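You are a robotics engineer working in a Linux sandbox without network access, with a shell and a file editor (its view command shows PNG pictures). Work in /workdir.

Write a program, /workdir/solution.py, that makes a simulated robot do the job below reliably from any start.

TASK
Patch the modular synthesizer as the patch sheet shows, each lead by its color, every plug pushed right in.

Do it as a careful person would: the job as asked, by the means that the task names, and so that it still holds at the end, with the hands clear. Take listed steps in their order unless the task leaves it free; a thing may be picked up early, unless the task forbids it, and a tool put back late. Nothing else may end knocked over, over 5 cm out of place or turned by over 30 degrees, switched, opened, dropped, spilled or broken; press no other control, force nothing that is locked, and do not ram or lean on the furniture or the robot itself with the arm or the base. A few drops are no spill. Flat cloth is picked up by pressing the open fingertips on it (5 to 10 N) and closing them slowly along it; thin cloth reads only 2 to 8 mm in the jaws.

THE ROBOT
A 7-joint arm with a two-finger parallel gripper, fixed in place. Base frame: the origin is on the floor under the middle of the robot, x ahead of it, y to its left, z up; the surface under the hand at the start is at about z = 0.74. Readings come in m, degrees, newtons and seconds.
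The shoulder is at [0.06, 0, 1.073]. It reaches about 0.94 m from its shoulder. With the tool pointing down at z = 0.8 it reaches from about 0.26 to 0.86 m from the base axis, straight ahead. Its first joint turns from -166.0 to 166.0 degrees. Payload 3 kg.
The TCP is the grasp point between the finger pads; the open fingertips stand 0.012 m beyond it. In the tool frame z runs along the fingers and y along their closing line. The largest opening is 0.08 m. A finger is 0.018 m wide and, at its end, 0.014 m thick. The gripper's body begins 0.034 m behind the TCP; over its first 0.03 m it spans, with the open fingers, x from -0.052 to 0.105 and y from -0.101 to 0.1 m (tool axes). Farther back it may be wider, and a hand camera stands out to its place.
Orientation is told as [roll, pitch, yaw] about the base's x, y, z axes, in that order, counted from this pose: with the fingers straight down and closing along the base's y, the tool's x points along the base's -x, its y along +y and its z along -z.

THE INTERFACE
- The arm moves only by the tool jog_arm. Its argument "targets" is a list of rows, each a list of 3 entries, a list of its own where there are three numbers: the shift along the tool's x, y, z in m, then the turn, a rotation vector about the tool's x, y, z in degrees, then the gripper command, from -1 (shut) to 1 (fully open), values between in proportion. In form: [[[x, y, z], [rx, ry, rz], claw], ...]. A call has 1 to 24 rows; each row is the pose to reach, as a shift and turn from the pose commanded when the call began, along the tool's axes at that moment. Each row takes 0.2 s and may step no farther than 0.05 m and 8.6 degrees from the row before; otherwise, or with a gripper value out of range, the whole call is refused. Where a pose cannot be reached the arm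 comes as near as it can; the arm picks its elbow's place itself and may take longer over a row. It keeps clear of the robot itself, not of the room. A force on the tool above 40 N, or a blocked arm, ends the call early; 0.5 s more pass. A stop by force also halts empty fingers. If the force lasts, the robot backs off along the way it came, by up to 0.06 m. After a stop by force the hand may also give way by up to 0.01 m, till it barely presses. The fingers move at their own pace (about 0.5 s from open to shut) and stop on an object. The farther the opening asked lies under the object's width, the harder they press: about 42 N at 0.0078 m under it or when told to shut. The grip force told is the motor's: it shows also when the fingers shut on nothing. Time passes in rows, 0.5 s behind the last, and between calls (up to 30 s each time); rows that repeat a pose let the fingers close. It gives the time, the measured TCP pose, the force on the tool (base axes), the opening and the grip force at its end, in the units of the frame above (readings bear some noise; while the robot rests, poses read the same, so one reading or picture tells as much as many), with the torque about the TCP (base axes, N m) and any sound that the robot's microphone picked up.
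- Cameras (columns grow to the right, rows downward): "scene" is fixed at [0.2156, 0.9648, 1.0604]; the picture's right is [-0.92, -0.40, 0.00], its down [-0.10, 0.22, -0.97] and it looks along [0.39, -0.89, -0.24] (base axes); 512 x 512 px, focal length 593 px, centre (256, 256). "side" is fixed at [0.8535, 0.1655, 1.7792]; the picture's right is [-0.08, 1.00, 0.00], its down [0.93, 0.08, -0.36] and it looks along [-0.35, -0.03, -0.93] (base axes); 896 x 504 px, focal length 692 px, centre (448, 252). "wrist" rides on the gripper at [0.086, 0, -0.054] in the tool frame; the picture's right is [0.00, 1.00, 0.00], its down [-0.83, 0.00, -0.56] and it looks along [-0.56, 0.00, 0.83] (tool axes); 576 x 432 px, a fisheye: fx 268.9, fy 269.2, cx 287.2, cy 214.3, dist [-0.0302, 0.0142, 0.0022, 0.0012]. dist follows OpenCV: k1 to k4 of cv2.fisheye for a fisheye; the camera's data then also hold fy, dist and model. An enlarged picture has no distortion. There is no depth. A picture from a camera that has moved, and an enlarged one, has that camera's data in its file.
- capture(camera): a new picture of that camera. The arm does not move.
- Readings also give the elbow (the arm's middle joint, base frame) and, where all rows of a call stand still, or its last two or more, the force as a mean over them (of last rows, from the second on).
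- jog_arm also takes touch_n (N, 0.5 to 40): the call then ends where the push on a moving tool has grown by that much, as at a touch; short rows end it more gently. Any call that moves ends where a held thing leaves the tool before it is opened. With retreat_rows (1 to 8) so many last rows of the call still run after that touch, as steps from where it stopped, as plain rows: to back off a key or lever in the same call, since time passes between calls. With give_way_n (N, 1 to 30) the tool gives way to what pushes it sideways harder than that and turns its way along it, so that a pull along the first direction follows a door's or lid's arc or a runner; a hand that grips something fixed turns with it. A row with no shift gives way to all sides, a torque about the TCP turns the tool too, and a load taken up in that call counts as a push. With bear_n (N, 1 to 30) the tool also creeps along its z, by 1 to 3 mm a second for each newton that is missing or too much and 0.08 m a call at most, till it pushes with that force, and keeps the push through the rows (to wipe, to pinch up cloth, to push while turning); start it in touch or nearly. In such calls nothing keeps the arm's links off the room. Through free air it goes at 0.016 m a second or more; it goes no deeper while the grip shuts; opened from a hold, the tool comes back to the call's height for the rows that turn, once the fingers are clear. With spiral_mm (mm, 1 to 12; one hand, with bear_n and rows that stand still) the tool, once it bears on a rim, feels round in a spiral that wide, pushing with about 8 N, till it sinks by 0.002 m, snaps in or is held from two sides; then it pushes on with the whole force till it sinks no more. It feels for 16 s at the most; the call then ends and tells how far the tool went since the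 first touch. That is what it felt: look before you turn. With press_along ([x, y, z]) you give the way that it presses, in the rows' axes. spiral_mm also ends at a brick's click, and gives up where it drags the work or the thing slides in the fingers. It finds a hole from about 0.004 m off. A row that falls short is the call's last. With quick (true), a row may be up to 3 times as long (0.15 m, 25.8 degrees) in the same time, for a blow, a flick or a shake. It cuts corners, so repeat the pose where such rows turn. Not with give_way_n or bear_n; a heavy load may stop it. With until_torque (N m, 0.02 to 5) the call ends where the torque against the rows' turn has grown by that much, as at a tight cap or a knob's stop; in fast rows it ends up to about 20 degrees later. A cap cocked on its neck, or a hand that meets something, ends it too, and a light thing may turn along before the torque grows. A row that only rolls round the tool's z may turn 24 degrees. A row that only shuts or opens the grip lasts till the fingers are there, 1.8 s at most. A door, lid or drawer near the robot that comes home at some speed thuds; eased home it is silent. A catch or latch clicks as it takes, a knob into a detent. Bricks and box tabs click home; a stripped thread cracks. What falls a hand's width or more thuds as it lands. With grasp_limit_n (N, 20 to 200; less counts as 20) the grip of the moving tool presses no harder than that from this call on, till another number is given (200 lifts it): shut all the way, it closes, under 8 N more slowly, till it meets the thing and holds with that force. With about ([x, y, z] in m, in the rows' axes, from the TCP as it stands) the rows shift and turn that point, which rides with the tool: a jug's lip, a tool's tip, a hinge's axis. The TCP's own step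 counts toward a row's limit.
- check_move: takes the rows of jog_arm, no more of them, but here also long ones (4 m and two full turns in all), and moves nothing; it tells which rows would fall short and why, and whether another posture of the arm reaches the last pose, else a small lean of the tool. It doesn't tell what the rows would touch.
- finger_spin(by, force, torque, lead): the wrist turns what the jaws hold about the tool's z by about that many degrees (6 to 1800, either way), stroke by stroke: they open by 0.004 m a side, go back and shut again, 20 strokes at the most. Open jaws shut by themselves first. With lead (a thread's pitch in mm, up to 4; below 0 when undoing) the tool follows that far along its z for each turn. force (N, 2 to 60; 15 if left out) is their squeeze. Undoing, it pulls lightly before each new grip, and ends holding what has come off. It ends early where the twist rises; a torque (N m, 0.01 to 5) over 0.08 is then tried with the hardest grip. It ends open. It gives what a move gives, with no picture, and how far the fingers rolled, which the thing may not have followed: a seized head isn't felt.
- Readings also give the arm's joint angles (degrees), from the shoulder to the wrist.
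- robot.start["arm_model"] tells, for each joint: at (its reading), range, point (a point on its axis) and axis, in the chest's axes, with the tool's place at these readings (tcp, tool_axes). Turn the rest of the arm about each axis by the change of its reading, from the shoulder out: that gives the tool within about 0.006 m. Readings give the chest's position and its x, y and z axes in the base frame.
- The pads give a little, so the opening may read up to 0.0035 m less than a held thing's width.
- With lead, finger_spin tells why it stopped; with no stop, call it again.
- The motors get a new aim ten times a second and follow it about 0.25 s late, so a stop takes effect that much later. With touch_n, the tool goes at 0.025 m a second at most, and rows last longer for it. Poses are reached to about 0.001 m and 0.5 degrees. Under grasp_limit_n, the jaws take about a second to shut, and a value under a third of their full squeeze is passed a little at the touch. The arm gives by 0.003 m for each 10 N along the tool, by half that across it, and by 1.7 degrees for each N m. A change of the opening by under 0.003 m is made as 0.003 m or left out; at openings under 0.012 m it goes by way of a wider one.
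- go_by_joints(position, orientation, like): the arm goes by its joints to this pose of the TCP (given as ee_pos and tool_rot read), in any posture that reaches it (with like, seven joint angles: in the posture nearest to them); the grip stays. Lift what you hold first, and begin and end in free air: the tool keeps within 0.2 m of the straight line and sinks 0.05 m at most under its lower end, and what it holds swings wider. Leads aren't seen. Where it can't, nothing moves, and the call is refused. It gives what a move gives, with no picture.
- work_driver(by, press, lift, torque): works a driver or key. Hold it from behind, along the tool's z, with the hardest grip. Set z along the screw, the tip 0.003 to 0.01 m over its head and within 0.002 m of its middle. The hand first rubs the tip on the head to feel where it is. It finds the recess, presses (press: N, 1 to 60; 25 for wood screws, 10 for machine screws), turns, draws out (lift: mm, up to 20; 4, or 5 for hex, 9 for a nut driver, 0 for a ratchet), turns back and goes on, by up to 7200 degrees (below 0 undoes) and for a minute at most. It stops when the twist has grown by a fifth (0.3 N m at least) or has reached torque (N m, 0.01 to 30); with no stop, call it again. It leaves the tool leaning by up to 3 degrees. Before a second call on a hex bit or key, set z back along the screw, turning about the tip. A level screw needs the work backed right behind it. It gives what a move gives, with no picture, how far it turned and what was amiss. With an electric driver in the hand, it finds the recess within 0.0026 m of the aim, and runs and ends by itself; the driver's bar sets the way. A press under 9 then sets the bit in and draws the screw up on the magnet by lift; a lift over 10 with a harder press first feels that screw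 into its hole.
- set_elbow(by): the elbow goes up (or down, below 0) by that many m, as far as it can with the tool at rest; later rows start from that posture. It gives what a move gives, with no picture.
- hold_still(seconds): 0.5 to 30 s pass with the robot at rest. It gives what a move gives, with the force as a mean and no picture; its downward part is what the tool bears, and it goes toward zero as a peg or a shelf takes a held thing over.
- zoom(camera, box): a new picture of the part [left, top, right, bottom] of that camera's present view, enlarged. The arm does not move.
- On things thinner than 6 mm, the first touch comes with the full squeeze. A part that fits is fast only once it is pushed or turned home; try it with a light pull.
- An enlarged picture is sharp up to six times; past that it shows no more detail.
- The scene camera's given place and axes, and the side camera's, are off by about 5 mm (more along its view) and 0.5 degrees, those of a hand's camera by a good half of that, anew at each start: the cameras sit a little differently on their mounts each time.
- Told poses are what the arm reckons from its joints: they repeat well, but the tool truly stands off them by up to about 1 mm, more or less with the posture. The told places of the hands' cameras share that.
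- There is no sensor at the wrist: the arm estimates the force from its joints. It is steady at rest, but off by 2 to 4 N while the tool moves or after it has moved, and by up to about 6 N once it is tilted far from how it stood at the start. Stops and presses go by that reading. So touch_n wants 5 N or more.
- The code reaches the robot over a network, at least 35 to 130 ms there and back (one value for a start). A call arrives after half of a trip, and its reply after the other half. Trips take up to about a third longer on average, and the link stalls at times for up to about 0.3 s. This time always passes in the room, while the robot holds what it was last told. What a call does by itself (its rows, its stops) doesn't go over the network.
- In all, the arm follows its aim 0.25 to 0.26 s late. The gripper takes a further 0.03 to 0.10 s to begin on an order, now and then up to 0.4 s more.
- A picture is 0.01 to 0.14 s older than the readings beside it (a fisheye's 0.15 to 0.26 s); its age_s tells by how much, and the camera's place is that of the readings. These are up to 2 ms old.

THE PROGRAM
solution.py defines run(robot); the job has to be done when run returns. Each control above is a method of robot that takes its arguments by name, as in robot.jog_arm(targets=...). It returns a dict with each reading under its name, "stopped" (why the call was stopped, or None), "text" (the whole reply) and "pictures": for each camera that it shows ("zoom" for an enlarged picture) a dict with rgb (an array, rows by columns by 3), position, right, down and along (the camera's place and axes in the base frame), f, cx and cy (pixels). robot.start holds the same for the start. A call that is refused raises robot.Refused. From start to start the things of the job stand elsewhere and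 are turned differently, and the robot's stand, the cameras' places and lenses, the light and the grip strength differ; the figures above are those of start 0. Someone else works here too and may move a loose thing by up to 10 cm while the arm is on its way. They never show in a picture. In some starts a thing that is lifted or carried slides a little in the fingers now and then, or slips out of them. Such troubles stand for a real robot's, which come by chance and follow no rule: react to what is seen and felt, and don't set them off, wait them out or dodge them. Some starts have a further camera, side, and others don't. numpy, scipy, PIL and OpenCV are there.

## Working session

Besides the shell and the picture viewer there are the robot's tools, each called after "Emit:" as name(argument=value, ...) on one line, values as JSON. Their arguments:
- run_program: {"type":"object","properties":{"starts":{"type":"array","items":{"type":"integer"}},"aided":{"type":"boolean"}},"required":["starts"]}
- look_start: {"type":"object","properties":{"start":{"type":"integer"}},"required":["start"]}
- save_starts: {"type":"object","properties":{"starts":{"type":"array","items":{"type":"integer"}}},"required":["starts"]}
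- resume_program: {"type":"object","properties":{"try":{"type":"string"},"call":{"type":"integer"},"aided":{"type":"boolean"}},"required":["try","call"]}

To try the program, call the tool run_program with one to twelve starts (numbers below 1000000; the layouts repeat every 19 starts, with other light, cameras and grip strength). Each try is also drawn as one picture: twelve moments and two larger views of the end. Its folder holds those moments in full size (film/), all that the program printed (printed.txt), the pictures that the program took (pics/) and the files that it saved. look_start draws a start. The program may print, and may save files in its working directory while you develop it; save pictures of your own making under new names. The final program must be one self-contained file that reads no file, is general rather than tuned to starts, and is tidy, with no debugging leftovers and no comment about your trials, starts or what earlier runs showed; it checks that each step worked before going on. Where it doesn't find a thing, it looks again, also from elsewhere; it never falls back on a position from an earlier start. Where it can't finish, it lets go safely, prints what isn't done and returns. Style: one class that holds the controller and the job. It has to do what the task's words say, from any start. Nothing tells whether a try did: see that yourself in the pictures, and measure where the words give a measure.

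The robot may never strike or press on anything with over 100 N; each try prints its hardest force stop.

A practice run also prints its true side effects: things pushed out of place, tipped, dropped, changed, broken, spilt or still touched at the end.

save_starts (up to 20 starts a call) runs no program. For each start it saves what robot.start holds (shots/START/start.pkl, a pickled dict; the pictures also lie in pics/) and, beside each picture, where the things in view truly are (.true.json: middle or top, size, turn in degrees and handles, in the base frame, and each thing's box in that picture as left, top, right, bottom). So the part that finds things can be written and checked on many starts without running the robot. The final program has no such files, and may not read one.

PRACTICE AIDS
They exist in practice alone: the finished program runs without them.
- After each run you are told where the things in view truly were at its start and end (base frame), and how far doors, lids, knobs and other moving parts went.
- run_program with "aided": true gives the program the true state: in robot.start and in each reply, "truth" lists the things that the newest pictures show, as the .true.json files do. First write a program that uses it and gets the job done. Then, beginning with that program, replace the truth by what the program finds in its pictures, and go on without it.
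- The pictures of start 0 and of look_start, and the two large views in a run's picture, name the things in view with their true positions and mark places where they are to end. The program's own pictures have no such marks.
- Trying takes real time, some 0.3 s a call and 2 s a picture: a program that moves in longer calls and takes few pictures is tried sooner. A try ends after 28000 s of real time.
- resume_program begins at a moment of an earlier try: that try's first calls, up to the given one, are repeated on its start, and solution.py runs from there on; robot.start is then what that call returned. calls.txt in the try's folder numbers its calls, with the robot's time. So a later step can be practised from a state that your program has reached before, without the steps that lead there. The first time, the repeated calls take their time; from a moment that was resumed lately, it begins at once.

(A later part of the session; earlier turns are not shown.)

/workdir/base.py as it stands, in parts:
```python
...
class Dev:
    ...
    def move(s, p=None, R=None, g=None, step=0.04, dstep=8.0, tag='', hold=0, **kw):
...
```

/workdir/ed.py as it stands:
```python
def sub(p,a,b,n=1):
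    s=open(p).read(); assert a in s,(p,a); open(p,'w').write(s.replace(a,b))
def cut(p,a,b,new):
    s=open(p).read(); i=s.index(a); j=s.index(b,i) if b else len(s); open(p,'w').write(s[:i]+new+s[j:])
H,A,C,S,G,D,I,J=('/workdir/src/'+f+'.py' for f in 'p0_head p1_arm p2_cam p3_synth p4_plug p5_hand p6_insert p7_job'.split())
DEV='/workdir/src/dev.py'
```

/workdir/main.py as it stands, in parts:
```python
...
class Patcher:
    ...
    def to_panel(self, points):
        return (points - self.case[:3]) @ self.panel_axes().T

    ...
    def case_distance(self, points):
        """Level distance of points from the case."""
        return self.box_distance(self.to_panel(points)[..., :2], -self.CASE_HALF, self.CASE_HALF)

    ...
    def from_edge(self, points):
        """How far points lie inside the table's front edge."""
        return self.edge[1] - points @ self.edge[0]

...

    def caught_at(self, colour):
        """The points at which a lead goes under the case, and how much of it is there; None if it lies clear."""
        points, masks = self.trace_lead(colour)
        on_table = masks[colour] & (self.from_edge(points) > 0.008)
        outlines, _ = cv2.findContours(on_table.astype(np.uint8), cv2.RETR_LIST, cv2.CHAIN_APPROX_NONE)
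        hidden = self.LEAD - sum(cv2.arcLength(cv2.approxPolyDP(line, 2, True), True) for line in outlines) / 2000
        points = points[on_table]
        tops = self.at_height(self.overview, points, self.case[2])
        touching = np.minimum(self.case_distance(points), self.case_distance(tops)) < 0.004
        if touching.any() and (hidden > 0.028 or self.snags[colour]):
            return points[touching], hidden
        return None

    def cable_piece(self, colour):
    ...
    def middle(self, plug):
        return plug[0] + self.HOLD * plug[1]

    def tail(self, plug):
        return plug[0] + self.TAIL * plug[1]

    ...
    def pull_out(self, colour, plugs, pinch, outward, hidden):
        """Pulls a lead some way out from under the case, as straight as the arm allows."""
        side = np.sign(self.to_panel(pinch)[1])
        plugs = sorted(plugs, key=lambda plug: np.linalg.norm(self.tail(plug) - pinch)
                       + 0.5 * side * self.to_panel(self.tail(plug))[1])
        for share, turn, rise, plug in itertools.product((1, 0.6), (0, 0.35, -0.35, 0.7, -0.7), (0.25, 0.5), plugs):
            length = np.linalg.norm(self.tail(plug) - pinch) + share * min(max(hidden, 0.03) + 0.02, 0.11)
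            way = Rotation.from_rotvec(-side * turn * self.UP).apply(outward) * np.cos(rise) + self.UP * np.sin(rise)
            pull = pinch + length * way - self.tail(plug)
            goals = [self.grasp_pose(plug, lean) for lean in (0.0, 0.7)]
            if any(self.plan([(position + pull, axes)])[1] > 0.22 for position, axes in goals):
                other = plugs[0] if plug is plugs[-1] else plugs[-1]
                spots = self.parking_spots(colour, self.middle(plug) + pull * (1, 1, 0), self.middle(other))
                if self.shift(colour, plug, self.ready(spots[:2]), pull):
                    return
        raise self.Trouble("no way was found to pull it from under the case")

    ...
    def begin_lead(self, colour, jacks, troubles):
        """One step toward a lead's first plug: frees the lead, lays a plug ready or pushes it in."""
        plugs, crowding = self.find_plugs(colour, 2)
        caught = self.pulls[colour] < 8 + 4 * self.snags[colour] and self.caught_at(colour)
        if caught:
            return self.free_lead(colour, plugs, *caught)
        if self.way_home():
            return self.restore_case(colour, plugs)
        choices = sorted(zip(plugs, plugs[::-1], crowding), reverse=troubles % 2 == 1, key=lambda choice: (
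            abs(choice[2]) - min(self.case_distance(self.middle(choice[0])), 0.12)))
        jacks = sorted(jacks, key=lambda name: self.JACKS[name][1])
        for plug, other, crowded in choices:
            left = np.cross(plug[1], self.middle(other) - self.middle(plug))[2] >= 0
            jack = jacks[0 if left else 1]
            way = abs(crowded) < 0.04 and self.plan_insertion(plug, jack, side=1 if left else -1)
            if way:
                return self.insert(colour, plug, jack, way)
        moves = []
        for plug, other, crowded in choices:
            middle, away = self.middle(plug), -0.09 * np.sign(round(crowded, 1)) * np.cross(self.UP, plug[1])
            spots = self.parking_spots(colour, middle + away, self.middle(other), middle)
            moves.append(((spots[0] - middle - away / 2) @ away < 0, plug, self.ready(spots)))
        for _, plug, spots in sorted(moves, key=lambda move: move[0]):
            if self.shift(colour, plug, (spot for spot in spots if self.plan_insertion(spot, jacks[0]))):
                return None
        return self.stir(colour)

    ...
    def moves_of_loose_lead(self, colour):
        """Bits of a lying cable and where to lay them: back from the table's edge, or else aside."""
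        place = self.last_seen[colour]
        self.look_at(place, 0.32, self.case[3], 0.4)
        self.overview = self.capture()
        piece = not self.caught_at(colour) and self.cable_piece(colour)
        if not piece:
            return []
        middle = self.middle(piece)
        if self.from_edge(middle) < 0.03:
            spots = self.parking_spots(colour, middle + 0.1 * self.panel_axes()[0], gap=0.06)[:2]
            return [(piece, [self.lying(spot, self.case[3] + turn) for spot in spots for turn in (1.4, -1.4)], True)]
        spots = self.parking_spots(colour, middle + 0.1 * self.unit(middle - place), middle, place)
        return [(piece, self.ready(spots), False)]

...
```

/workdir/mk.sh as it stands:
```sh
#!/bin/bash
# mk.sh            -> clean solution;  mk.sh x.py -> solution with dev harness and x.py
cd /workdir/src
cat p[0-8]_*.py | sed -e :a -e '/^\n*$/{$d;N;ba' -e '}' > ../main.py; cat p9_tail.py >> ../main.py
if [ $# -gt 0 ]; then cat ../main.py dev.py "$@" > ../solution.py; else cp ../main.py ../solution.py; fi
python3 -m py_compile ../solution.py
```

```bash
cd /workdir; cat src/p5_hand.py; cat src/dev.py
```

```text
    # ------------------------------------------------------------------ taking and laying plugs

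    def middle(self, plug):
        return plug[0] + self.HOLD * plug[1]

    def tail(self, plug):
        return plug[0] + self.TAIL * plug[1]

    def lying(self, middle, heading, tilt=0.0):
        """A plug on the table with its tail toward the heading; a tilted one stands on its pin."""
        axis = self.level(heading) * np.cos(tilt) + self.UP * np.sin(tilt)
        height = max(self.BARREL, (self.PIN + self.HOLD) * np.sin(tilt) + 0.002)
        return np.r_[middle[:2], self.TABLE_Z + height] - self.HOLD * axis, axis

    def grasp_pose(self, plug, lean, roll=0.0, flip=False):
        """The tool pose that takes a plug as low on the pads as a table under it would allow."""
        heading = np.arctan2(plug[1][1], plug[1][0])
        turn = (Rotation.from_rotvec(np.arcsin(plug[1][2]) * self.level(heading - np.pi / 2))
                * Rotation.from_rotvec(roll * self.level(heading))).as_matrix()
        heading += np.pi * flip
        height = 0.012 * np.cos(lean) + 0.009 * abs(np.sin(lean)) + 0.018 * min(abs(roll), 0.14) - 0.0048
        offset = height * self.UP + 0.003 * np.sin(lean) * self.level(heading)
        return self.middle(plug) + turn @ offset, turn @ self.attitude(heading, lean)

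    def grasps(self, plug):
        """Tool poses that take a plug, the surest first; the last ones close along a wall of the case."""
        for roll, lean, flip in itertools.product((0, 0.14, -0.14, 0.4, -0.4), (0, 0.35, -0.3, 0.7, 1.1), (0, 1)):
            yield self.grasp_pose(plug, lean, roll, flip)
        for out, quarter, pitch in itertools.product((0.0, 0.005), range(4), (0, 0.35, -0.3, 0.7)):
            heading = self.case[3] + quarter * np.pi / 2
            axes = self.attitude(heading, pitch)
            position = self.middle(plug) - 0.004 * axes[:, 2] + out * np.sign(pitch) * self.level(heading)
            position[2] = max(position[2], self.TABLE_Z + 0.0135 + 0.003 * abs(pitch))
            if abs(plug[1] @ axes[:, 1]) < 0.75:
                yield position, axes

    def release_pose(self, plug, grasp, spot):
        """The tool pose that lays a plug on a spot, as flat as the grasp allows."""
        x, _, z = plug[1] @ grasp[1]
        lean = np.arctan2(z * np.sign(x), abs(x))
        allowed = np.clip(lean, -0.31, 0.79)
        return self.above(self.grasp_pose(spot, allowed, flip=x > 0), 0.028 * np.sin(abs(lean - allowed)))

    def above(self, pose, height):
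        return pose[0] + height * self.UP, pose[1]

    def is_free(self, poses, margin=0.003):
        return min(self.hand_clearance(*pose) for pose in poses) > margin

    def in_steps(self, poses, step=0.11, turn=0.6):
        """The poses with others between them, near enough for nearly straight moves by joints."""
        return poses[:1] + [part for pair in zip(poses, poses[1:]) for part in self.between(*pair, step, turn)]

    def look_again(self, colour, plug, spread):
        """The plug's pose as the camera sees it now, or None if it is not near there."""
        picture = self.zoom(plug[0] + np.outer((-0.022, 0.048), plug[1]))
        seen, share = self.fit_plug([picture], colour, plug, spread)
        if share < 0.6 or np.linalg.norm(self.middle(seen) - self.middle(plug)) > 0.012:
            return None
        if abs(self.middle(seen)[2] - self.TABLE_Z - self.BARREL) < 0.002 and abs(seen[1][2]) < 0.07:
            return self.lying(self.middle(seen), np.arctan2(seen[1][1], seen[1][0]))
        return seen

    def aim(self, colour, plug, grasp, spread):
        """The plug as it is seen now and the grasp moved along with it; None if it is not seen."""
        seen = self.look_again(colour, plug, spread)
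        if not seen or seen[1] @ plug[1] < np.cos(0.4):
            return None
        turn = np.arctan2(np.cross(plug[1], seen[1])[2], plug[1][:2] @ seen[1][:2])
        turn = Rotation.from_rotvec(turn * self.UP).as_matrix()
        return seen, (self.middle(seen) + turn @ (grasp[0] - self.middle(plug)), turn @ grasp[1])

    def reach_down(self, plug, grasp, anywhere):
        """Lowers the open fingers round a plug, feeling for a free place; tells whether that is its barrel.

        With anywhere, its pin or the cable behind it will do as well.
        """
        places = [(0.0, self.GAP), (0.0, 0.017)]
        if anywhere and abs(plug[1][2]) < 0.2:
            places += [(-0.028, 0.012), (0.03, 0.014)]
        for along, opening in places:
            goal = (grasp[0] + along * plug[1] * (1, 1, 0), grasp[1])
            if along and not self.is_free([goal]):
                continue
            self.opening = opening + 0.025 * abs(plug[1] @ grasp[1][:, 1])
            self.jog(*self.above(goal, 0.025), rest=2)
            self.jog(*goal, step=0.003, rest=2, touch_n=8)
            if np.linalg.norm(self.pose[0] - goal[0]) < 0.005:
                return not along
            self.jog(self.pose[0] + 0.018 * self.UP)
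        raise self.Trouble("something was under the fingers")

    def take(self, colour, plug, grasp, joints, anywhere=False):
        """Goes over a plug, looks at it again and grips it; returns the plug as it lay.

        Without a colour it takes a bit of cable, and does not look.
        """
        self.set_opening(0.05)
        self.travel(self.above(grasp, self.OVER), joints)
        self.settle()
        aimed = colour and self.aim(colour, plug, grasp, (0.004, 0.004, 0.0003, 0.15, 0.01))
        if colour and not aimed and self.case_distance(self.middle(plug)) > 0.06:
            raise self.Trouble("the plug was no longer where it had been")
        plug, grasp = aimed or (plug, grasp)
        by_barrel = self.reach_down(plug, grasp, anywhere) and colour
        if by_barrel:
            plug, grasp = self.aim(colour, plug, grasp, (0.004, 0.002, 0.0003, 0.1, 0.01)) or (plug, grasp)
            if np.linalg.norm(self.pose[0] - grasp[0]) > 0.002:
                self.jog(*grasp, step=0.003, rest=2, touch_n=8)
        self.set_opening(0.0)
        self.trail = [(self.pose, self.joints)]
        if not (0.008 if by_barrel else 0.001) < self.state["opening"] < 0.018:
            raise self.Trouble("the fingers did not get it")
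        return plug

    def lay_down(self, pose):
        """Lowers the held plug to a pose, or till it touches, and lets go."""
        self.jog(*self.above(pose, 0.018))
        self.jog(*self.above(pose, 0.001), step=0.003, touch_n=7)
        self.set_opening(self.GAP)
        self.trail = []
        self.jog(self.pose[0] + self.OVER * self.UP)

    def route(self, start, end):
        """The points of a way over the table that leads round the front corners of the case."""
        gaps = self.case_distance(np.linspace(start, end, 20))
        if gaps[0] < 0 or gaps.min() > min(0.05, gaps[0] - 0.002, gaps[-1] - 0.002):
            return [start, end]
        v = max(self.to_panel(np.array([start, end]))[:, 1], key=abs)
        return [start, np.r_[self.from_panel(-0.13, np.sign(v) * 0.26)[:2], start[2]], end]

    def parking_spots(self, colour, near, *avoid, gap=0.125):
        """Free places for a plug, about that gap or more from the case, the nearest first."""
        points, rgb, seen = self.top_view(self.overview, self.from_panel(-0.1, 0), 0.6, 0.002)
        taken = np.any([self.colour_mask(rgb, each, 1) for each in self.HUES if each != colour], axis=0)
        room = ndimage.distance_transform_edt(~(taken & seen & (self.case_distance(points) > 0.005))) * 0.002
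        points, room = points[::3, ::3].reshape(-1, 3), room[::3, ::3].ravel()
        costs = (np.linalg.norm(points - near, axis=1) + 5 * np.maximum(0, 0.04 - room)
                 + 6 * np.maximum(0, 0.055 - self.from_edge(points))
                 + 5 * np.maximum(0, gap - self.case_distance(points))
                 + sum(5 * np.maximum(0, 0.06 - np.linalg.norm(points - place, axis=1)) for place in avoid)
                 + sum(4 * np.maximum(0, np.linalg.norm(points - p, axis=1) - 0.24) for p in self.seated_plugs(colour))
                 + 2 * np.maximum(0, self.to_panel(points)[:, 0] + 0.06)
                 + 3 * np.maximum(0, np.hypot(*points.T[:2]) - 0.68))
        spots = []
        for point in points[np.argsort(costs)[:1500]]:
            if len(spots) < 5 and self.from_edge(point) > 0.035 and all(
                    np.linalg.norm(point - spot) > 0.04 for spot in spots):
                spots.append(point)
        return spots

    def plan_shift(self, plug, spot, pull=None, high=False):
        """A grasp and a way that take a plug to a spot, or None.

        With a pull, the plug first makes that shift. A high way lifts the cable off the table, and comes
        down tail first.
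        """
        for grasp in self.grasps(plug):
            end = self.release_pose(plug, grasp, spot)
            if not self.is_free([grasp, end]):
                continue
            if high:
                ahead = (end[0] - 0.09 * self.unit(spot[1] * (1, 1, 0)), end[1])
                poses = self.in_steps([self.above(grasp, 0.04), self.above(grasp, 0.14), self.above(ahead, 0.17),
                                       self.above(end, 0.03)])
            else:
                start = [self.above(grasp, 0.04)] if pull is None else self.in_steps(
                    [self.above(grasp, 0.012), (grasp[0] + pull, grasp[1])], 0.04)
                way = self.route(start[-1][0], np.r_[end[0][:2], max(grasp[0][2], end[0][2]) + 0.04])
                poses = start + self.in_steps([(point, grasp[1]) for point in way[:-1]] + [(way[-1], end[1])])[1:]
            if self.is_free(poses):
                course, room = self.plan([self.above(grasp, self.OVER), grasp, *poses, end])
                if room > (0.1 if pull is None else 0.2):
                    return grasp, course[0], poses, course[2:-1], end
        return None

    def shift(self, colour, plug, spots, pull=None, high=False, by_cable=False):
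        """Carries a plug to the first of the spots to which there is a way; tells whether there was one."""
        way = next(filter(None, (self.plan_shift(plug, spot, pull, high) for spot in spots)), None)
        if way:
            grasp, joints, poses, course, end = way
            self.take(None if by_cable else colour, plug, grasp, joints, anywhere=not by_cable)
            self.jog(self.pose[0] + (poses[0][0][2] - self.pose[0][2]) * self.UP)
            self.carry(poses[1:], course[1:], most=12 if pull is not None else 6.5 * by_cable)
            self.lay_down(end)
            self.last_seen[colour] = (self.middle(plug) + 2 * end[0]) / 3
        return bool(way)

    def ready(self, spots, tilt=0.0):
        """Plugs on those spots with their tails toward the back, as they are best taken for pushing in."""
        return [self.lying(spot, self.case[3], tilt) for spot in spots]

    def move_case(self, side, inward, backward=0.0):
        """Lifts a front corner of the case by its cheek and moves it toward the other end, and back or forth."""
        back, left, _ = self.panel_axes()
        shift = backward * back - side * inward * left
        give = 0.007 * self.unit(shift)
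        swing = -side * backward / (2 * self.CHEEK) * self.UP
        grasp = (self.from_panel(-0.09, side * self.CHEEK, -0.016), self.attitude(self.case[3]))
        course, _ = self.plan([self.above(grasp, 0.08), grasp, (grasp[0] + shift, grasp[1])])
        if not course:
            raise self.Trouble("the corner of the case was out of reach")
        self.set_opening(self.GAP)
        self.travel(self.above(grasp, 0.08), course[0])
        self.jog(*grasp, step=0.005, rest=2, touch_n=8)
        self.jog(grasp[0] + 0.02 * back, step=0.001, rest=2, touch_n=5)
        self.set_opening(0.0)
        if not 0.011 < self.state["opening"] < 0.017:
            raise self.Trouble("the fingers did not get the cheek of the case")
        position, axes = self.pose
        steps = [(0, 0.008), (0, 0.016), (0, 0.02), *zip(np.linspace(0, 1, 8)[1:], np.linspace(0.02, 0.023, 7)),
                 (1, 0.023), (1, 0.014), (0.93, 0.008)]
        self.follow([(position + share * (shift + give) + up * self.UP,
                      Rotation.from_rotvec(share * swing).as_matrix() @ axes) for share, up in steps])
        if self.state["wrist_force"][2] < -6:
            self.jog(self.pose[0] - 0.01 * self.UP, step=0.002, touch_n=7)
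        self.set_opening(self.GAP)
        self.jog(self.pose[0] - 0.01 * back)
        self.jog(self.pose[0] + 0.1 * self.UP)

    def note_home(self):
        """Notes the case's own place before a step that may move it."""
        if self.case_home is None:
            self.case_home = self.case - self.case_left

    def way_home(self):
        """The move of a corner that takes the case back toward its own place; None if it stands there."""
        if self.case_home is None:
            return None
        moves = []
        for side in (1, -1):
            corner = (-self.CASE_HALF[0], side * self.CHEEK, 0)
            u, v, _ = self.to_panel(self.from_panel(*corner, case=self.case_home)) - corner
            moves.append((side, *np.clip([-side * v, u], (0, -0.04), 0.06)))
        move = max(moves, key=lambda move: np.hypot(*move[1:]))
        return move if np.hypot(*move[1:]) > 0.018 else None

    def put_case_back(self):
        """Takes the case back to where it stood before a lead was got out from under it, or dragged it."""
        try:
            self.check_case()
            for _ in range(6):
                if self.way_home():
                    self.move_case(*self.way_home())
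                    self.check_case()
        finally:
            self.case_left, self.case_home = self.case - self.case_home, None



# ======================= dev harness =======================
import time, pickle, traceback, json
LOG = open('log.txt', 'w')
def log(*a):
    print(*a, file=LOG); LOG.flush()
def r4(x, n=4): return np.round(np.asarray(x, float), n).tolist()
class Proxy:
    def __init__(s, robot):
        s._r = robot; s.start = robot.start; s.Refused = robot.Refused; s.n = 0; s.truth = None; s.t = 0
    def __getattr__(s, name):
        f = getattr(s._r, name)
        def g(**kw):
            s.n += 1
            try: o = f(**kw)
            except s.Refused as e:
                log(f'   [{s.n}] {name} REFUSED {e} {str(kw)[:0] + str([r4(v, 2) for v in kw.values()]) if name[0] == "g" else ""}'); s.n -= 1; raise
            if 'truth' in o: s.truth = o['truth']
            s.t = o.get('t', s.t)
            if name in ('jog_arm', 'go_by_joints'):
                heard = [l for l in o['text'].split('\n') if l.startswith('heard')]
                log(f"   [{s.n}] {name[:3]} t{o['t']} p{o['ee_pos']} r{o['tool_rot']} F{o['wrist_force']} op{o['opening']} q{np.round(o['joint angles']).astype(int).tolist()}", (o['stopped'] or '')[:60], *heard)
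            elif name in ('capture', 'zoom'):
                log(f'   [{s.n}] {name}')
            return o
        return g
def trace(name, show=lambda s, a, r: ''):
    f = getattr(Patcher, name)
    def g(s, *a, **k):
        t = time.process_time()
        try: r = f(s, *a, **k)
        except Patcher.Trouble as e:
            log(f'{name} TROUBLE {e}'); raise
        log(f'{name} {show(s, a, r)} ' + (f'cpu{time.process_time()-t:.0f}' if time.process_time()-t > 3 else ''))
        return r
    setattr(Patcher, name, g)
trace('fit_panel', lambda s, a, r: (r, [len(f) for _, f in a[0]], r4(s.case), r4(s.errors * 1000, 1)))
def pl(s, plug):
    a = plug[1] @ s.panel_axes().T
    return f"{np.round(s.to_panel(s.middle(plug)) * 1000).astype(int).tolist()} hd{np.degrees(np.arctan2(a[1], a[0])):.0f} tl{np.degrees(np.arcsin(a[2])):.0f}"
def true_err(s, colour, plug):
    T = [t for t in (s.robot.truth or []) if t['name'] == colour + ' patch plug']
    if not T: return ''
    c = plug[0] + 0.0115 * plug[1]; t = min(T, key=lambda t: np.linalg.norm(t['centre'] - c))
    return f"err{r4((np.array(t['centre']) - c) @ s.panel_axes().T * 1000, 1)} T{90 - t.get('tilt', 0)}"
trace('find_plugs', lambda s, a, r: (a[0], [pl(s, p) + f' cr{c:.2f} ' + true_err(s, a[0], p) for p, c in zip(r[0], r[1])]))
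trace('caught_at', lambda s, a, r: r and (r4(s.to_panel(r[0].mean(0)), 3), r4(np.sort(s.to_panel(r[0])[:, 1])[[0, -1]], 3), round(r[1], 3)))
def att(s, R): return np.round(Rotation.from_matrix(s.panel_axes() @ R @ s.TOOL_DOWN).as_euler('xyz', degrees=True)).astype(int).tolist()
trace('take', lambda s, a, r: (a[0], att(s, a[2][1]), pl(s, r), true_err(s, a[0] or '', r)))
trace('plan_insertion', lambda s, a, r: (pl(s, a[0]), a[1], r is not None))
trace('plan_shift', lambda s, a, r: (pl(s, a[0]), '->', pl(s, a[1]), a[3] and 'high' or a[2] is not None and r4(a[2] @ s.panel_axes().T, 2), r is not None))
trace('feel_for', lambda s, a, r: (r, att(s, s.pose[1])))
trace('push', lambda s, a, r: r)
_attempt = Patcher.attempt
class Enough(BaseException): pass
LIMIT = 8
def attempt(s, *a):
    ok = _attempt(s, *a)
    s.bad = getattr(s, 'bad', 0) + (not ok)
    if s.bad >= LIMIT: raise Enough()
    return ok
Patcher.attempt = attempt
trace('move_case', lambda s, a, r: r4(a))
_clear = Patcher.way_is_clear
def clear(s, way, loops):
    ok = _clear(s, way, loops)
    if ok and loops < 0.1: log('   [low way]')
    return ok
Patcher.way_is_clear = clear
trace('reach_down', lambda s, a, r: (r, round(float(s.opening), 3))); trace('put_aside'); trace('stir'); trace('press_home'); trace('put_case_back'); trace('unfold', lambda s, a, r: r)
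trace('cable_in_air', lambda s, a, r: (len(r[0]), round(float(r[1].max()), 2), int((s.from_edge(r[0]) < 0.015).sum())))
trace('cable_pieces', lambda s, a, r: [pl(s, p) + f' L{l:.2f}' for p, l in r])
_eased = Patcher.eased
def eased(s, pose, joints):
    r = _eased(s, pose, joints)
    if r[0] is not pose or s.fold_room(joints) < 0: log('   [eased]', r4(np.linalg.norm(r[0][0] - pose[0]), 3), r4(np.degrees([s.fold_room(joints), s.fold_room(r[1])]), 1))
    return r
Patcher.eased = eased
trace('cable_piece', lambda s, a, r: r and pl(s, r))
trace('sight_hole', lambda s, a, r: (a[0], r is not None and r4((s.to_panel(r) - np.r_[s.JACKS[a[0]], 0]) * 1000, 1)))
def tip_err(s, a, r):
    T = [t for t in (s.robot.truth or []) if t['name'] == a[0] + ' patch plug']
    if not T or r is None: return r is not None
    t = min(T, key=lambda t: np.linalg.norm(t['centre'] - s.pose[0]))
    return r4((np.array(t['centre']) - 0.0255 * s.UP - s.pose[0] - s.pose[1] @ r) @ s.panel_axes().T * 1000, 1), 'T', t.get('tilt')
trace('sight_tip', tip_err)
trace('stands_in', lambda s, a, r: (a, r[0] and round(float(r[0]) * 1000, 2))); trace('rock', lambda s, a, r: r); trace('plug_in', lambda s, a, r: (r, a[1] in s.firm))
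trace('fit_either_way', lambda s, a, r: (len(a[0]), pl(s, r[0]), round(r[1], 2), true_err(s, a[1], r[0])))
trace('read_sheet', lambda s, a, r: len(r))
trace('find_case', lambda s, a, r: r4(s.case))
for name in ('begin_lead', 'finish_lead'): trace(name, lambda s, a, r: '=' * 10)
def run(robot):
    s = Patcher(Proxy(robot))
    try: s.run()
    except Enough: log('GAVE UP')
    finally: log('END', s.robot.t, 'cpu', time.process_time())
```

```bash
cd /workdir; grep -v '^   \[' runs/051_start108/log.txt | grep -n -i -A60 'yellow' | head -90 | cut -c1-200; grep -n "from_edge" -A6 src/p3_synth.py | head -30
```

```text
9:find_plugs ('yellow', ['[-150, -175, -40] hd15 tl0 cr0.00 ', '[-160, -138, -40] hd15 tl0 cr0.00 ']) 
10-caught_at ([-0.076, -0.136, -0.041], [-0.158, -0.113], 0.194) 
11-plan_shift ('[-160, -138, -40] hd15 tl0', '->', '[-229, -183, -41] hd0 tl0', [-0.1, -0.05, 0.04], True) 
12-reach_down (True, 0.023) 
13:take ('yellow', [0, 21, -165], '[-160, -138, -41] hd15 tl0', '') 
14-begin_lead ========== 
15-unfold True 
16-fit_panel (8, [10], [0.3313, 0.4207, 0.787, 0.8158], [-0.7, 0.4, -5.1, 1.7, 0.4, 1.6, 0.0, 0.2, 0.3, 0.7, 0.1, 0.4, 0.0]) 
17-fit_panel (14, [14], [0.3313, 0.4206, 0.787, 0.8154], [-0.7, 0.4, -5.1, 1.7, 0.4, 1.6, 0.0, 0.2, 0.3, 0.7, 0.1, 0.4, 0.0]) 
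18-fit_either_way (3, '[-127, -187, -40] hd21 tl-2', 1.0, '') 
19-fit_either_way (3, '[-215, -207, -38] hd-6 tl7', 1.0, '') 
20:find_plugs ('yellow', ['[-127, -187, -40] hd21 tl-2 cr-0.20 ', '[-215, -207, -38] hd-6 tl7 cr0.00 ']) 
21-caught_at ([-0.076, -0.158, -0.041], [-0.171, -0.145], 0.153) 
22-move_case [-1.0, 0.0, 0.0271] 
23-begin_lead ========== 
24-fit_panel (7, [9], [0.3411, 0.431, 0.787, 0.8924], [-0.7, 0.4, -5.1, 1.7, 0.4, 1.6, 0.0, 0.2, 0.3, 0.7, 0.1, 0.4, 0.0]) 
25-fit_panel (14, [14], [0.3411, 0.4312, 0.787, 0.8934], [-0.7, 0.4, -5.1, 1.7, 0.4, 1.6, 0.0, 0.2, 0.3, 0.7, 0.1, 0.4, 0.0]) 
26-fit_either_way (3, '[-156, -175, -40] hd17 tl1', 0.86, '') 
27-fit_either_way (3, '[-241, -186, -38] hd0 tl5', 1.0, '') 
28:find_plugs ('yellow', ['[-156, -175, -40] hd17 tl1 cr-0.09 ', '[-241, -186, -38] hd0 tl5 cr0.00 ']) 
29-caught_at ([-0.076, -0.143, -0.041], [-0.158, -0.127], 0.16) 
30-plan_shift ('[-156, -175, -40] hd17 tl1', '->', '[-221, -128, -41] hd0 tl0', [-0.1, -0.02, 0.04], True) 
31-reach_down (True, 0.023) 
32:take ('yellow', [0, 19, 17], '[-156, -176, -41] hd16 tl0', '') 
33-begin_lead ========== 
34-fit_panel (7, [9], [0.3276, 0.4227, 0.787, 0.8098], [-0.7, 0.4, -5.1, 1.7, 0.4, 1.6, 0.0, 0.2, 0.3, 0.7, 0.1, 0.4, 0.0]) 
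35-fit_panel (14, [14], [0.3275, 0.4226, 0.787, 0.8087], [-0.7, 0.4, -5.1, 1.7, 0.4, 1.6, 0.0, 0.2, 0.3, 0.7, 0.1, 0.4, 0.0]) 
36-unfold True 
37-fit_either_way (3, '[-203, -151, -40] hd22 tl1', 0.92, '') 
38:find_plugs ('yellow', ['[-203, -151, -40] hd22 tl1 cr0.21 ']) 
39-caught_at ([-0.076, -0.087, -0.041], [-0.102, -0.072], 0.122) 
40-move_case [-1.0, 0.0, 0.0296] 
41-begin_lead ========== 
42-fit_panel (7, [8], [0.3379, 0.4341, 0.787, 0.8915], [-0.7, 0.4, -5.1, 1.7, 0.4, 1.6, 0.0, 0.2, 0.3, 0.7, 0.1, 0.4, 0.0]) 
43-fit_panel (14, [14], [0.3378, 0.4342, 0.787, 0.8923], [-0.7, 0.4, -5.1, 1.7, 0.4, 1.6, 0.0, 0.2, 0.3, 0.7, 0.1, 0.4, 0.0]) 
44-fit_either_way (3, '[-230, -133, -40] hd18 tl0', 0.93, '') 
45-fit_either_way (3, '[-273, -124, -37] hd9 tl10', 1.0, '') 
46-fit_either_way (3, '[-267, -123, -30] hd-9 tl89', 0.52, '') 
47-fit_either_way (3, '[-283, -126, -34] hd-1 tl86', 0.54, '') 
48-fit_either_way (3, '[-273, -124, -37] hd9 tl10', 1.0, '') 
49-fit_either_way (3, '[-273, -124, -37] hd9 tl10', 1.0, '') 
50:find_plugs ('yellow', ['[-230, -133, -40] hd18 tl0 cr0.22 ', '[-273, -124, -37] hd9 tl10 cr0.12 ']) cpu3
51-caught_at ([-0.077, -0.068, -0.041], [-0.075, -0.064], 0.088) 
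52-plan_shift ('[-230, -133, -40] hd18 tl0', '->', '[-234, -216, -41] hd0 tl0', [-0.06, -0.1, 0.06], True) 
53-unfold True 
54-reach_down (True, 0.023) 
55:take ('yellow', [0, -18, 18], '[-230, -133, -41] hd18 tl0', '') 
56-begin_lead ========== cpu5
57-find_plugs TROUBLE no loose plug was found
58-begin_lead TROUBLE no loose plug was found
59-find_plugs TROUBLE no loose plug was found
60-begin_lead TROUBLE no loose plug was found
61-caught_at None 
62-cable_piece None 
63-stir TROUBLE no way was found to take its cable
64-find_plugs TROUBLE no loose plug was found
65-begin_lead TROUBLE no loose plug was found
66-find_plugs TROUBLE no loose plug was found
67-begin_lead TROUBLE no loose plug was found
68-caught_at None 
69-cable_piece None 
70-stir TROUBLE no way was found to take its cable
71-put_case_back  
72-fit_either_way (3, '[-201, -298, -40] hd10 tl1', 1.0, '') 
73-fit_either_way (3, '[-208, -261, -40] hd10 tl1', 1.0, '') 
74-find_plugs ('red', ['[-201, -298, -40] hd10 tl1 cr0.00 ', '[-208, -261, -40] hd10 tl1 cr0.00 ']) 
75-caught_at None 
76-plan_insertion ('[-201, -298, -40] hd10 tl1', 'FILTER IN', True) 
77-reach_down (True, 0.023) 
78-take ('red', [0, 44, 10], '[-201, -299, -41] hd10 tl0', '') 
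79-sight_hole ('FILTER IN', [-0.3, 0.1, -0.1]) 
80-sight_tip True 
81-feel_for (True, [0, -46, 0]) 
82-push True 
83-plug_in (np.True_, True) 
84-begin_lead ========== 
85-fit_either_way (3, '[-134, 37, -31] hd-18 tl27', 1.0, '') 
86-find_plugs ('red', ['[-134, 37, -31] hd-18 tl27 cr0.00 ']) 
87-plan_insertion ('[-134, 37, -31] hd-18 tl27', 'OSCILLATOR RAMP', True) 
88-reach_down (True, 0.023) 
89-take ('red', [0, 11, -18], '[-134, 38, -31] hd-18 tl27', '') 
90-sight_hole ('OSCILLATOR RAMP', [-0.4, 0.8, -0.4]) 
91-sight_tip True 
92-feel_for (True, [0, -52, -12]) 
93-push True 
94-plug_in (np.True_, True) 
95-finish_lead ========== 
96-fit_either_way (3, '[-181, 258, -40] hd1 tl0', 1.0, '') 
97-fit_either_way (3, '[-181, 296, -40] hd1 tl1', 1.0, '') 
98-find_plugs ('blue', ['[-181, 258, -40] hd1 tl0 cr0.00 ', '[-181, 296, -40] hd1 tl1 cr0.00 ']) 
172:    def from_edge(self, points):
173-        """How far points lie inside the table's front edge."""
174-        return self.edge[1] - points @ self.edge[0]
175-
176-    # ------------------------------------------------------------------ the patch sheet
177-
178-    def sheet_frame(self, u, v, h, turn):
```

```bash
cd /workdir; python3 - <<'E'
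from ed import *
sub(G,'''    def caught_at(self, colour):
''','''    def caught_at(self, colour, plugs=()):
''')
sub(G,'''        touching = np.minimum(self.case_distance(points), self.case_distance(tops)) < 0.004
        if touching.any() and (hidden > 0.028 or self.snags[colour]):
            return points[touching], hidden
        return None
''','''        entries = points[np.minimum(self.case_distance(points), self.case_distance(tops)) < 0.004]
        if not len(entries):
            return None
        if len(plugs) == 2:     # strands that lie side by side show as one, but each has to reach its plug
            reach = cdist([self.tail(plug) for plug in plugs], entries).min(1)
            hidden = min(hidden, self.LEAD - 2 * self.TAIL - reach.sum())
        return (entries, hidden) if hidden > 0.028 or self.snags[colour] else None
''')
sub(D,'''    def lying(self, middle, heading, tilt=0.0):''','''    def at_brink(self, plug):
        """Whether a plug lies so near the table's edge that a move of its lead might send it over."""
        return self.from_edge(self.middle(plug)) < 0.03

    def lying(self, middle, heading, tilt=0.0):''')
sub(J,'''                       + 0.5 * side * self.to_panel(self.tail(plug))[1])
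''','''                       + 0.5 * side * self.to_panel(self.tail(plug))[1] - self.at_brink(plug))
''')
sub(J,"self.caught_at(colour)\n        if caught:","self.caught_at(colour, plugs)\n        if caught:")
sub(J,'''            abs(choice[2]) - min(self.case_distance(self.middle(choice[0])), 0.12)))
''','''            abs(choice[2]) - min(self.case_distance(self.middle(choice[0])), 0.12) - self.at_brink(choice[0])))
''')
sub(J,'''        for _, plug, spots in sorted(moves, key=lambda move: move[0]):
''','''        for _, plug, spots in sorted(moves, key=lambda move: (not self.at_brink(move[1]), move[0])):
''')
sub(J,"        if self.from_edge(middle) < 0.03:\n","        if self.at_brink(piece):\n")
E
./mk.sh x0.py; awk 'length>120' main.py; cat src/x0.py
```

```text
(no output)
```

Emit:
run_program(starts=[108,127,146,110,111,112,113,125])

```text
start 108: the program ran to its end; ended at 1355 s after 953 calls; force stops 0; side effects: none; picture: runs/052_start108/film.png
truly, at the start (base frame, m): yellow patch lead middle [0.406, 0.302, 0.743]; yellow patch plug middle [0.345, 0.213, 0.746], turned -24.0 degrees; yellow patch plug middle [0.38, 0.198, 0.746], turned -24.0 degrees; green patch lead middle [0.057, 0.693, 0.743]; green patch plug middle [-0.031, 0.631, 0.746], turned -45.0 degrees; green patch plug middle [-0.005, 0.604, 0.746], turned -45.0 degrees; red patch lead middle [0.475, 0.189, 0.743]; red patch plug middle [0.408, 0.104, 0.746], turned -29.0 degrees; red patch plug middle [0.441, 0.086, 0.746], turned -29.0 degrees; blue patch lead middle [0.071, 0.548, 0.743]; blue patch plug middle [-0.01, 0.476, 0.746], turned -38.0 degrees; blue patch plug middle [0.02, 0.452, 0.746], turned -38.0 degrees; purple patch lead middle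 [0.677, 0.155, 0.743]; purple patch plug middle [0.571, 0.134, 0.746], turned -69.0 degrees; purple patch plug middle [0.584, 0.099, 0.746], turned -69.0 degrees; modular synthesizer middle [0.341, 0.43, 0.77], turned -39.0 degrees
truly, at the end (base frame, m): yellow patch lead middle [0.228, 0.547, 0.836]; yellow patch plug middle [0.204, 0.544, 0.798], turned -76.0 degrees; yellow patch plug middle [0.263, 0.496, 0.798], turned -174.0 degrees; green patch lead middle [0.28, 0.504, 0.851]; green patch plug middle [0.209, 0.489, 0.798], turned -39.0 degrees; green patch plug middle [0.297, 0.418, 0.798], turned 43.0 degrees; red patch lead middle [0.379, 0.481, 0.839]; red patch plug middle [0.293, 0.473, 0.798], turned -104.0 degrees; red patch plug middle [0.382, 0.401, 0.798], turned -38.0 degrees; blue patch lead middle [0.448, 0.42, 0.824]; blue patch plug middle [0.411, 0.378, 0.798], turned -36.0 degrees; blue patch plug middle [0.441, 0.354, 0.798], turned 104.0 degrees; purple patch lead middle [0.405, 0.408, 0.848]; purple patch plug middle [0.327, 0.394, 0.798], turned -38.0 degrees; purple patch plug middle [0.416, 0.323, 0.798], turned 40.0 degrees; modular synthesizer middle [0.337, 0.437, 0.77], turned -39.0 degrees
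All leads are patched.

start 127: the program ran to its end; ended at 1360 s after 976 calls; force stops 0; side effects: none; picture: runs/052_start127/film.png
truly, at the start (base frame, m): yellow patch lead middle [0.405, 0.303, 0.743]; yellow patch plug middle [0.345, 0.213, 0.746], turned -24.0 degrees; yellow patch plug middle [0.379, 0.198, 0.746], turned -24.0 degrees; green patch lead middle [0.057, 0.693, 0.743]; green patch plug middle [-0.032, 0.631, 0.746], turned -45.0 degrees; green patch plug middle [-0.005, 0.604, 0.746], turned -45.0 degrees; red patch lead middle [0.475, 0.189, 0.743]; red patch plug middle [0.408, 0.104, 0.746], turned -28.0 degrees; red patch plug middle [0.441, 0.086, 0.746], turned -28.0 degrees; blue patch lead middle [0.071, 0.548, 0.743]; blue patch plug middle [-0.01, 0.476, 0.746], turned -38.0 degrees; blue patch plug middle [0.02, 0.452, 0.746], turned -38.0 degrees; purple patch lead middle [0.677, 0.155, 0.743]; purple patch plug middle [0.571, 0.135, 0.746], turned -69.0 degrees; purple patch plug middle [0.584, 0.099, 0.746], turned -69.0 degrees
truly, at the end (base frame, m): yellow patch lead middle [0.246, 0.573, 0.863]; yellow patch plug middle [0.263, 0.496, 0.798], turned -22.0 degrees; yellow patch plug middle [0.204, 0.544, 0.798], turned 10.0 degrees; green patch lead middle [0.284, 0.504, 0.851]; green patch plug middle [0.208, 0.489, 0.798], turned -38.0 degrees; green patch plug middle [0.297, 0.418, 0.798], turned 28.0 degrees; red patch lead middle [0.378, 0.478, 0.834]; red patch plug middle [0.292, 0.473, 0.798], turned -141.0 degrees; red patch plug middle [0.381, 0.401, 0.798], turned -39.0 degrees; blue patch lead middle [0.451, 0.417, 0.823]; blue patch plug middle [0.41, 0.377, 0.798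], turned -37.0 degrees; blue patch plug middle [0.44, 0.353, 0.798], turned 88.0 degrees; purple patch lead middle [0.404, 0.407, 0.85]; purple patch plug middle [0.326, 0.394, 0.798], turned -39.0 degrees; purple patch plug middle [0.415, 0.322, 0.798], turned 41.0 degrees; modular synthesizer middle [0.337, 0.437, 0.77], turned -39.0 degrees
All leads are patched.

start 146: the program ran to its end; ended at 1261 s after 907 calls; force stops 0; side effects: none; picture: runs/052_start146/film.png
truly, at the start (base frame, m): yellow patch lead middle [0.406, 0.302, 0.743]; yellow patch plug middle [0.345, 0.213, 0.746], turned -24.0 degrees; yellow patch plug middle [0.38, 0.198, 0.746], turned -24.0 degrees; green patch lead middle [0.057, 0.693, 0.743]; green patch plug middle [-0.031, 0.631, 0.746], turned -45.0 degrees; green patch plug middle [-0.005, 0.604, 0.746], turned -45.0 degrees; red patch lead middle [0.475, 0.189, 0.743]; red patch plug middle [0.408, 0.104, 0.746], turned -29.0 degrees; red patch plug middle [0.441, 0.086, 0.746], turned -29.0 degrees; blue patch lead middle [0.071, 0.548, 0.743]; blue patch plug middle [-0.01, 0.476, 0.746], turned -38.0 degrees; blue patch plug middle [0.02, 0.452, 0.746], turned -38.0 degrees; purple patch lead middle [0.677, 0.155, 0.743]; purple patch plug middle [0.571, 0.134, 0.746], turned -69.0 degrees; purple patch plug middle [0.584, 0.099, 0.746], turned -69.0 degrees; modular synthesizer middle [0.341, 0.43, 0.77], turned -39.0 degrees
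truly, at the end (base frame, m): yellow patch lead middle [0.263, 0.568, 0.848]; yellow patch plug middle [0.263, 0.493, 0.798], turned -15.0 degrees; yellow patch plug middle [0.205, 0.542, 0.798], turned -33.0 degrees; green patch lead middle [0.283, 0.499, 0.85]; green patch plug middle [0.208, 0.487, 0.798], turned -40.0 degrees; green patch plug middle [0.295, 0.413, 0.797], turned 50.0 degrees; red patch lead middle [0.378, 0.463, 0.827]; red patch plug middle [0.292, 0.468, 0.798], turned -173.0 degrees; red patch plug middle [0.379, 0.395, 0.798], turned -40.0 degrees; blue patch lead middle [0.446, 0.412, 0.825]; blue patch plug middle [0.408, 0.37, 0.798], turned -37.0 degrees; blue patch plug middle [0.437, 0.346, 0.798], turned 95.0 degrees; purple patch lead middle [0.402, 0.401, 0.849]; purple patch plug middle [0.324, 0.389, 0.798], turned -40.0 degrees; purple patch plug middle [0.411, 0.315, 0.798], turned 40.0 degrees; modular synthesizer middle [0.336, 0.432, 0.77], turned -40.0 degrees
All leads are patched.

start 110: the program ran to its end; ended at 1092 s after 772 calls; force stops 0; side effects: none; picture: runs/052_start110/film.png
truly, at the start (base frame, m): yellow patch lead middle [0.633, 0.192, 0.743]; yellow patch plug middle [0.525, 0.189, 0.746], turned -78.0 degrees; yellow patch plug middle [0.533, 0.152, 0.746], turned -78.0 degrees; green patch lead middle [0.204, 0.699, 0.743]; green patch plug middle [0.107, 0.651, 0.746], turned -54.0 degrees; green patch plug middle [0.13, 0.621, 0.746], turned -54.0 degrees; red patch lead middle [0.778, 0.23, 0.744]; red patch plug middle [0.673, 0.206, 0.746], turned -66.0 degrees; red patch plug middle [0.687, 0.17, 0.746], turned -65.0 degrees; blue patch lead middle [0.277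, 0.599, 0.743]; blue patch plug middle [0.182, 0.559, 0.746], turned -68.0 degrees; blue patch plug middle [0.196, 0.523, 0.746], turned -68.0 degrees; purple patch lead middle [0.788, 0.248, 0.745]; purple patch plug middle [0.746, 0.143, 0.746], turned -12.0 degrees; purple patch plug middle [0.792, 0.144, 0.746], turned -10.0 degrees; modular synthesizer middle [0.507, 0.508, 0.77], turned -38.0 degrees
truly, at the end (base frame, m): yellow patch lead middle [0.435, 0.642, 0.837]; yellow patch plug middle [0.372, 0.613, 0.798], turned -35.0 degrees; yellow patch plug middle [0.432, 0.566, 0.798], turned 47.0 degrees; green patch lead middle [0.454, 0.572, 0.86]; green patch plug middle [0.377, 0.558, 0.798], turned -38.0 degrees; green patch plug middle [0.467, 0.488, 0.798], turned 3.0 degrees; red patch lead middle [0.547, 0.552, 0.835]; red patch plug middle [0.462, 0.543, 0.798], turned -123.0 degrees; red patch plug middle [0.552, 0.473, 0.798], turned -27.0 degrees; blue patch lead middle [0.613, 0.495, 0.822]; blue patch plug middle [0.582, 0.45, 0.798], turned -40.0 degrees; blue patch plug middle [0.611, 0.426, 0.798], turned -33.0 degrees; purple patch lead middle [0.574, 0.469, 0.852]; purple patch plug middle [0.497, 0.465, 0.798], turned 43.0 degrees; purple patch plug middle [0.587, 0.395, 0.798], turned 143.0 degrees; modular synthesizer middle [0.507, 0.508, 0.77], turned -38.0 degrees
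All leads are patched.

start 111: the program ran to its end; ended at 1510 s after 1078 calls; force stops 0; side effects: none; picture: runs/052_start111/film.png
truly, at the start (base frame, m): yellow patch lead middle [0.642, 0.22, 0.743]; yellow patch plug middle [0.553, 0.159, 0.746], turned -46.0 degrees; yellow patch plug middle [0.579, 0.132, 0.746], turned -46.0 degrees; green patch lead middle [0.162, 0.628, 0.744]; green patch plug middle [0.069, 0.571, 0.746], turned -47.0 degrees; green patch plug middle [0.096, 0.543, 0.746], turned -49.0 degrees; red patch lead middle [0.564, 0.11, 0.743]; red patch plug middle [0.47, 0.067, 0.746], turned -17.0 degrees; red patch plug middle [0.507, 0.056, 0.746], turned -17.0 degrees; blue patch lead middle [0.154, 0.567, 0.743]; blue patch plug middle [0.108, 0.469, 0.746], turned -16.0 degrees; blue patch plug middle [0.145, 0.459, 0.746], turned -16.0 degrees; purple patch lead middle [0.723, 0.054, 0.743]; purple patch plug middle [0.625, 0.008, 0.746], turned -55.0 degrees; purple patch plug middle [0.647, -0.023, 0.746], turned -55.0 degrees; modular synthesizer middle [0.403, 0.36, 0.77], turned -65.0 degrees
truly, at the end (base frame, m): yellow patch lead middle [0.403, 0.491, 0.832]; yellow patch plug middle [0.362, 0.447, 0.798], turned -52.0 degrees; yellow patch plug middle [0.33, 0.516, 0.798], turned 77.0 degrees; green patch lead middle [0.386, 0.423, 0.854]; green patch plug middle [0.31, 0.464, 0.798], turned 164.0 degrees; green patch plug middle [0.358, 0.361, 0.798], turned -64.0 degrees; red patch lead middle [0.382, 0.331, 0.819]; red patch plug middle [0.378, 0.412, 0.798], turned 124.0 degrees; red patch plug middle [0.427, 0.309, 0.798], turned -63.0 degrees; blue patch lead middle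 [0.507, 0.287, 0.849]; blue patch plug middle [0.443, 0.275, 0.798], turned -60.0 degrees; blue patch plug middle [0.459, 0.24, 0.798], turned -20.0 degrees; purple patch lead middle [0.449, 0.288, 0.857]; purple patch plug middle [0.374, 0.326, 0.798], turned -155.0 degrees; purple patch plug middle [0.423, 0.223, 0.798], turned -75.0 degrees; modular synthesizer middle [0.403, 0.361, 0.77], turned -65.0 degrees
All leads are patched.

start 112: the program ran to its end; ended at 1501 s after 1102 calls; force stops 0; side effects: none; picture: runs/052_start112/film.png
truly, at the start (base frame, m): yellow patch lead middle [0.631, 0.44, 0.743]; yellow patch plug middle [0.583, 0.343, 0.746], turned -16.0 degrees; yellow patch plug middle [0.62, 0.333, 0.746], turned -16.0 degrees; green patch lead middle [0.225, 0.797, 0.743]; green patch plug middle [0.117, 0.802, 0.746], turned -83.0 degrees; green patch plug middle [0.122, 0.764, 0.746], turned -83.0 degrees; red patch lead middle [0.609, 0.293, 0.743]; red patch plug middle [0.518, 0.231, 0.746], turned -28.0 degrees; red patch plug middle [0.551, 0.214, 0.746], turned -28.0 degrees; blue patch lead middle [0.251, 0.624, 0.743]; blue patch plug middle [0.165, 0.559, 0.746], turned -43.0 degrees; blue patch plug middle [0.192, 0.533, 0.746], turned -43.0 degrees; purple patch lead middle [0.787, 0.319, 0.743]; purple patch plug middle [0.699, 0.256, 0.746], turned -44.0 degrees; purple patch plug middle [0.727, 0.229, 0.746], turned -44.0 degrees; modular synthesizer middle [0.414, 0.563, 0.77], turned -39.0 degrees
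truly, at the end (base frame, m): yellow patch lead middle [0.346, 0.691, 0.837]; yellow patch plug middle [0.343, 0.618, 0.798], turned -15.0 degrees; yellow patch plug middle [0.284, 0.666, 0.797], turned 5.0 degrees; green patch lead middle [0.362, 0.62, 0.845]; green patch plug middle [0.377, 0.539, 0.798], turned 49.0 degrees; green patch plug middle [0.288, 0.611, 0.798], turned -40.0 degrees; red patch lead middle [0.457, 0.585, 0.839]; red patch plug middle [0.373, 0.594, 0.798], turned -140.0 degrees; red patch plug middle [0.461, 0.523, 0.798], turned -36.0 degrees; blue patch lead middle [0.542, 0.542, 0.844]; blue patch plug middle [0.491, 0.499, 0.798], turned -50.0 degrees; blue patch plug middle [0.52, 0.475, 0.798], turned -41.0 degrees; purple patch lead middle [0.473, 0.534, 0.855]; purple patch plug middle [0.407, 0.516, 0.798], turned -39.0 degrees; purple patch plug middle [0.495, 0.444, 0.798], turned 22.0 degrees; modular synthesizer middle [0.417, 0.559, 0.77], turned -39.0 degrees
All leads are patched.

start 113: the program ran to its end; ended at 1036 s after 770 calls; force stops 0; side effects: none; picture: runs/052_start113/film.png
truly, at the start (base frame, m): yellow patch lead middle [0.593, 0.306, 0.743]; yellow patch plug middle [0.509, 0.237, 0.746], turned -41.0 degrees; yellow patch plug middle [0.538, 0.212, 0.746], turned -41.0 degrees; green patch lead middle [0.091, 0.771, 0.743]; green patch plug middle [0.018, 0.692, 0.746], turned -33.0 degrees; green patch plug middle [0.05, 0.671, 0.746], turned -33.0 degrees; red patch lead middle [0.571, 0.203, 0.743]; red patch plug middle [0.477, 0.147, 0.746], turned -47.0 degrees; red patch plug middle [0.503, 0.12, 0.746], turned -47.0 degrees; blue patch lead middle [0.095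, 0.59, 0.743]; blue patch plug middle [-0.002, 0.543, 0.746], turned -54.0 degrees; blue patch plug middle [0.02, 0.512, 0.746], turned -54.0 degrees; purple patch lead middle [0.665, 0.223, 0.743]; purple patch plug middle [0.579, 0.159, 0.746], turned -44.0 degrees; purple patch plug middle [0.606, 0.132, 0.746], turned -44.0 degrees; modular synthesizer middle [0.346, 0.45, 0.77], turned -32.0 degrees
truly, at the end (base frame, m): yellow patch lead middle [0.261, 0.57, 0.868]; yellow patch plug middle [0.201, 0.54, 0.798], turned -42.0 degrees; yellow patch plug middle [0.266, 0.5, 0.798], turned -6.0 degrees; green patch lead middle [0.298, 0.496, 0.853]; green patch plug middle [0.212, 0.486, 0.797], turned -146.0 degrees; green patch plug middle [0.309, 0.426, 0.798], turned -19.0 degrees; red patch lead middle [0.363, 0.504, 0.828]; red patch plug middle [0.298, 0.48, 0.798], turned -19.0 degrees; red patch plug middle [0.395, 0.42, 0.798], turned 80.0 degrees; blue patch lead middle [0.47, 0.442, 0.826]; blue patch plug middle [0.427, 0.4, 0.798], turned -30.0 degrees; blue patch plug middle [0.459, 0.38, 0.798], turned 103.0 degrees; purple patch lead middle [0.403, 0.431, 0.845]; purple patch plug middle [0.341, 0.406, 0.798], turned -31.0 degrees; purple patch plug middle [0.438, 0.346, 0.798], turned 56.0 degrees; modular synthesizer middle [0.346, 0.45, 0.77], turned -32.0 degrees
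All leads are patched.

start 125: the program ran to its end; ended at 1179 s after 894 calls; force stops 0; side effects: none; picture: runs/052_start125/film.png
truly, at the start (base frame, m): yellow patch lead middle [0.674, 0.4, 0.743]; yellow patch plug middle [0.61, 0.313, 0.746], turned -27.0 degrees; yellow patch plug middle [0.644, 0.296, 0.746], turned -27.0 degrees; green patch lead middle [0.282, 0.741, 0.743]; green patch plug middle [0.174, 0.741, 0.746], turned -80.0 degrees; green patch plug middle [0.181, 0.703, 0.746], turned -80.0 degrees; red patch lead middle [0.664, 0.225, 0.743]; red patch plug middle [0.556, 0.215, 0.746], turned -75.0 degrees; red patch plug middle [0.566, 0.179, 0.746], turned -75.0 degrees; blue patch lead middle [0.325, 0.633, 0.743]; blue patch plug middle [0.229, 0.582, 0.746], turned -52.0 degrees; blue patch plug middle [0.253, 0.552, 0.746], turned -52.0 degrees; purple patch lead middle [0.71, 0.133, 0.743]; purple patch plug middle [0.602, 0.128, 0.746], turned -77.0 degrees; purple patch plug middle [0.61, 0.091, 0.746], turned -77.0 degrees
truly, at the end (base frame, m): yellow patch lead middle [0.472, 0.664, 0.826]; yellow patch plug middle [0.397, 0.676, 0.798], turned 173.0 degrees; yellow patch plug middle [0.44, 0.613, 0.798], turned -57.0 degrees; green patch lead middle [0.471, 0.593, 0.85]; green patch plug middle [0.386, 0.622, 0.798], turned -145.0 degrees; green patch plug middle [0.45, 0.528, 0.798], turned -56.0 degrees; red patch lead middle [0.542, 0.554, 0.826]; red patch plug middle [0.461, 0.582, 0.798], turned 173.0 degrees; red patch plug middle [0.526, 0.488, 0.798], turned -56.0 degrees; blue patch lead middle [0.61, 0.475, 0.837]; blue patch plug middle [0.547, 0.456, 0.798], turned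 -167.0 degrees; blue patch plug middle [0.568, 0.425, 0.798], turned -59.0 degrees; purple patch lead middle [0.549, 0.488, 0.849]; purple patch plug middle [0.471, 0.497, 0.798], turned -56.0 degrees; purple patch plug middle [0.535, 0.402, 0.797], turned 16.0 degrees; modular synthesizer middle [0.493, 0.535, 0.77], turned -56.0 degrees
All leads are patched.
```

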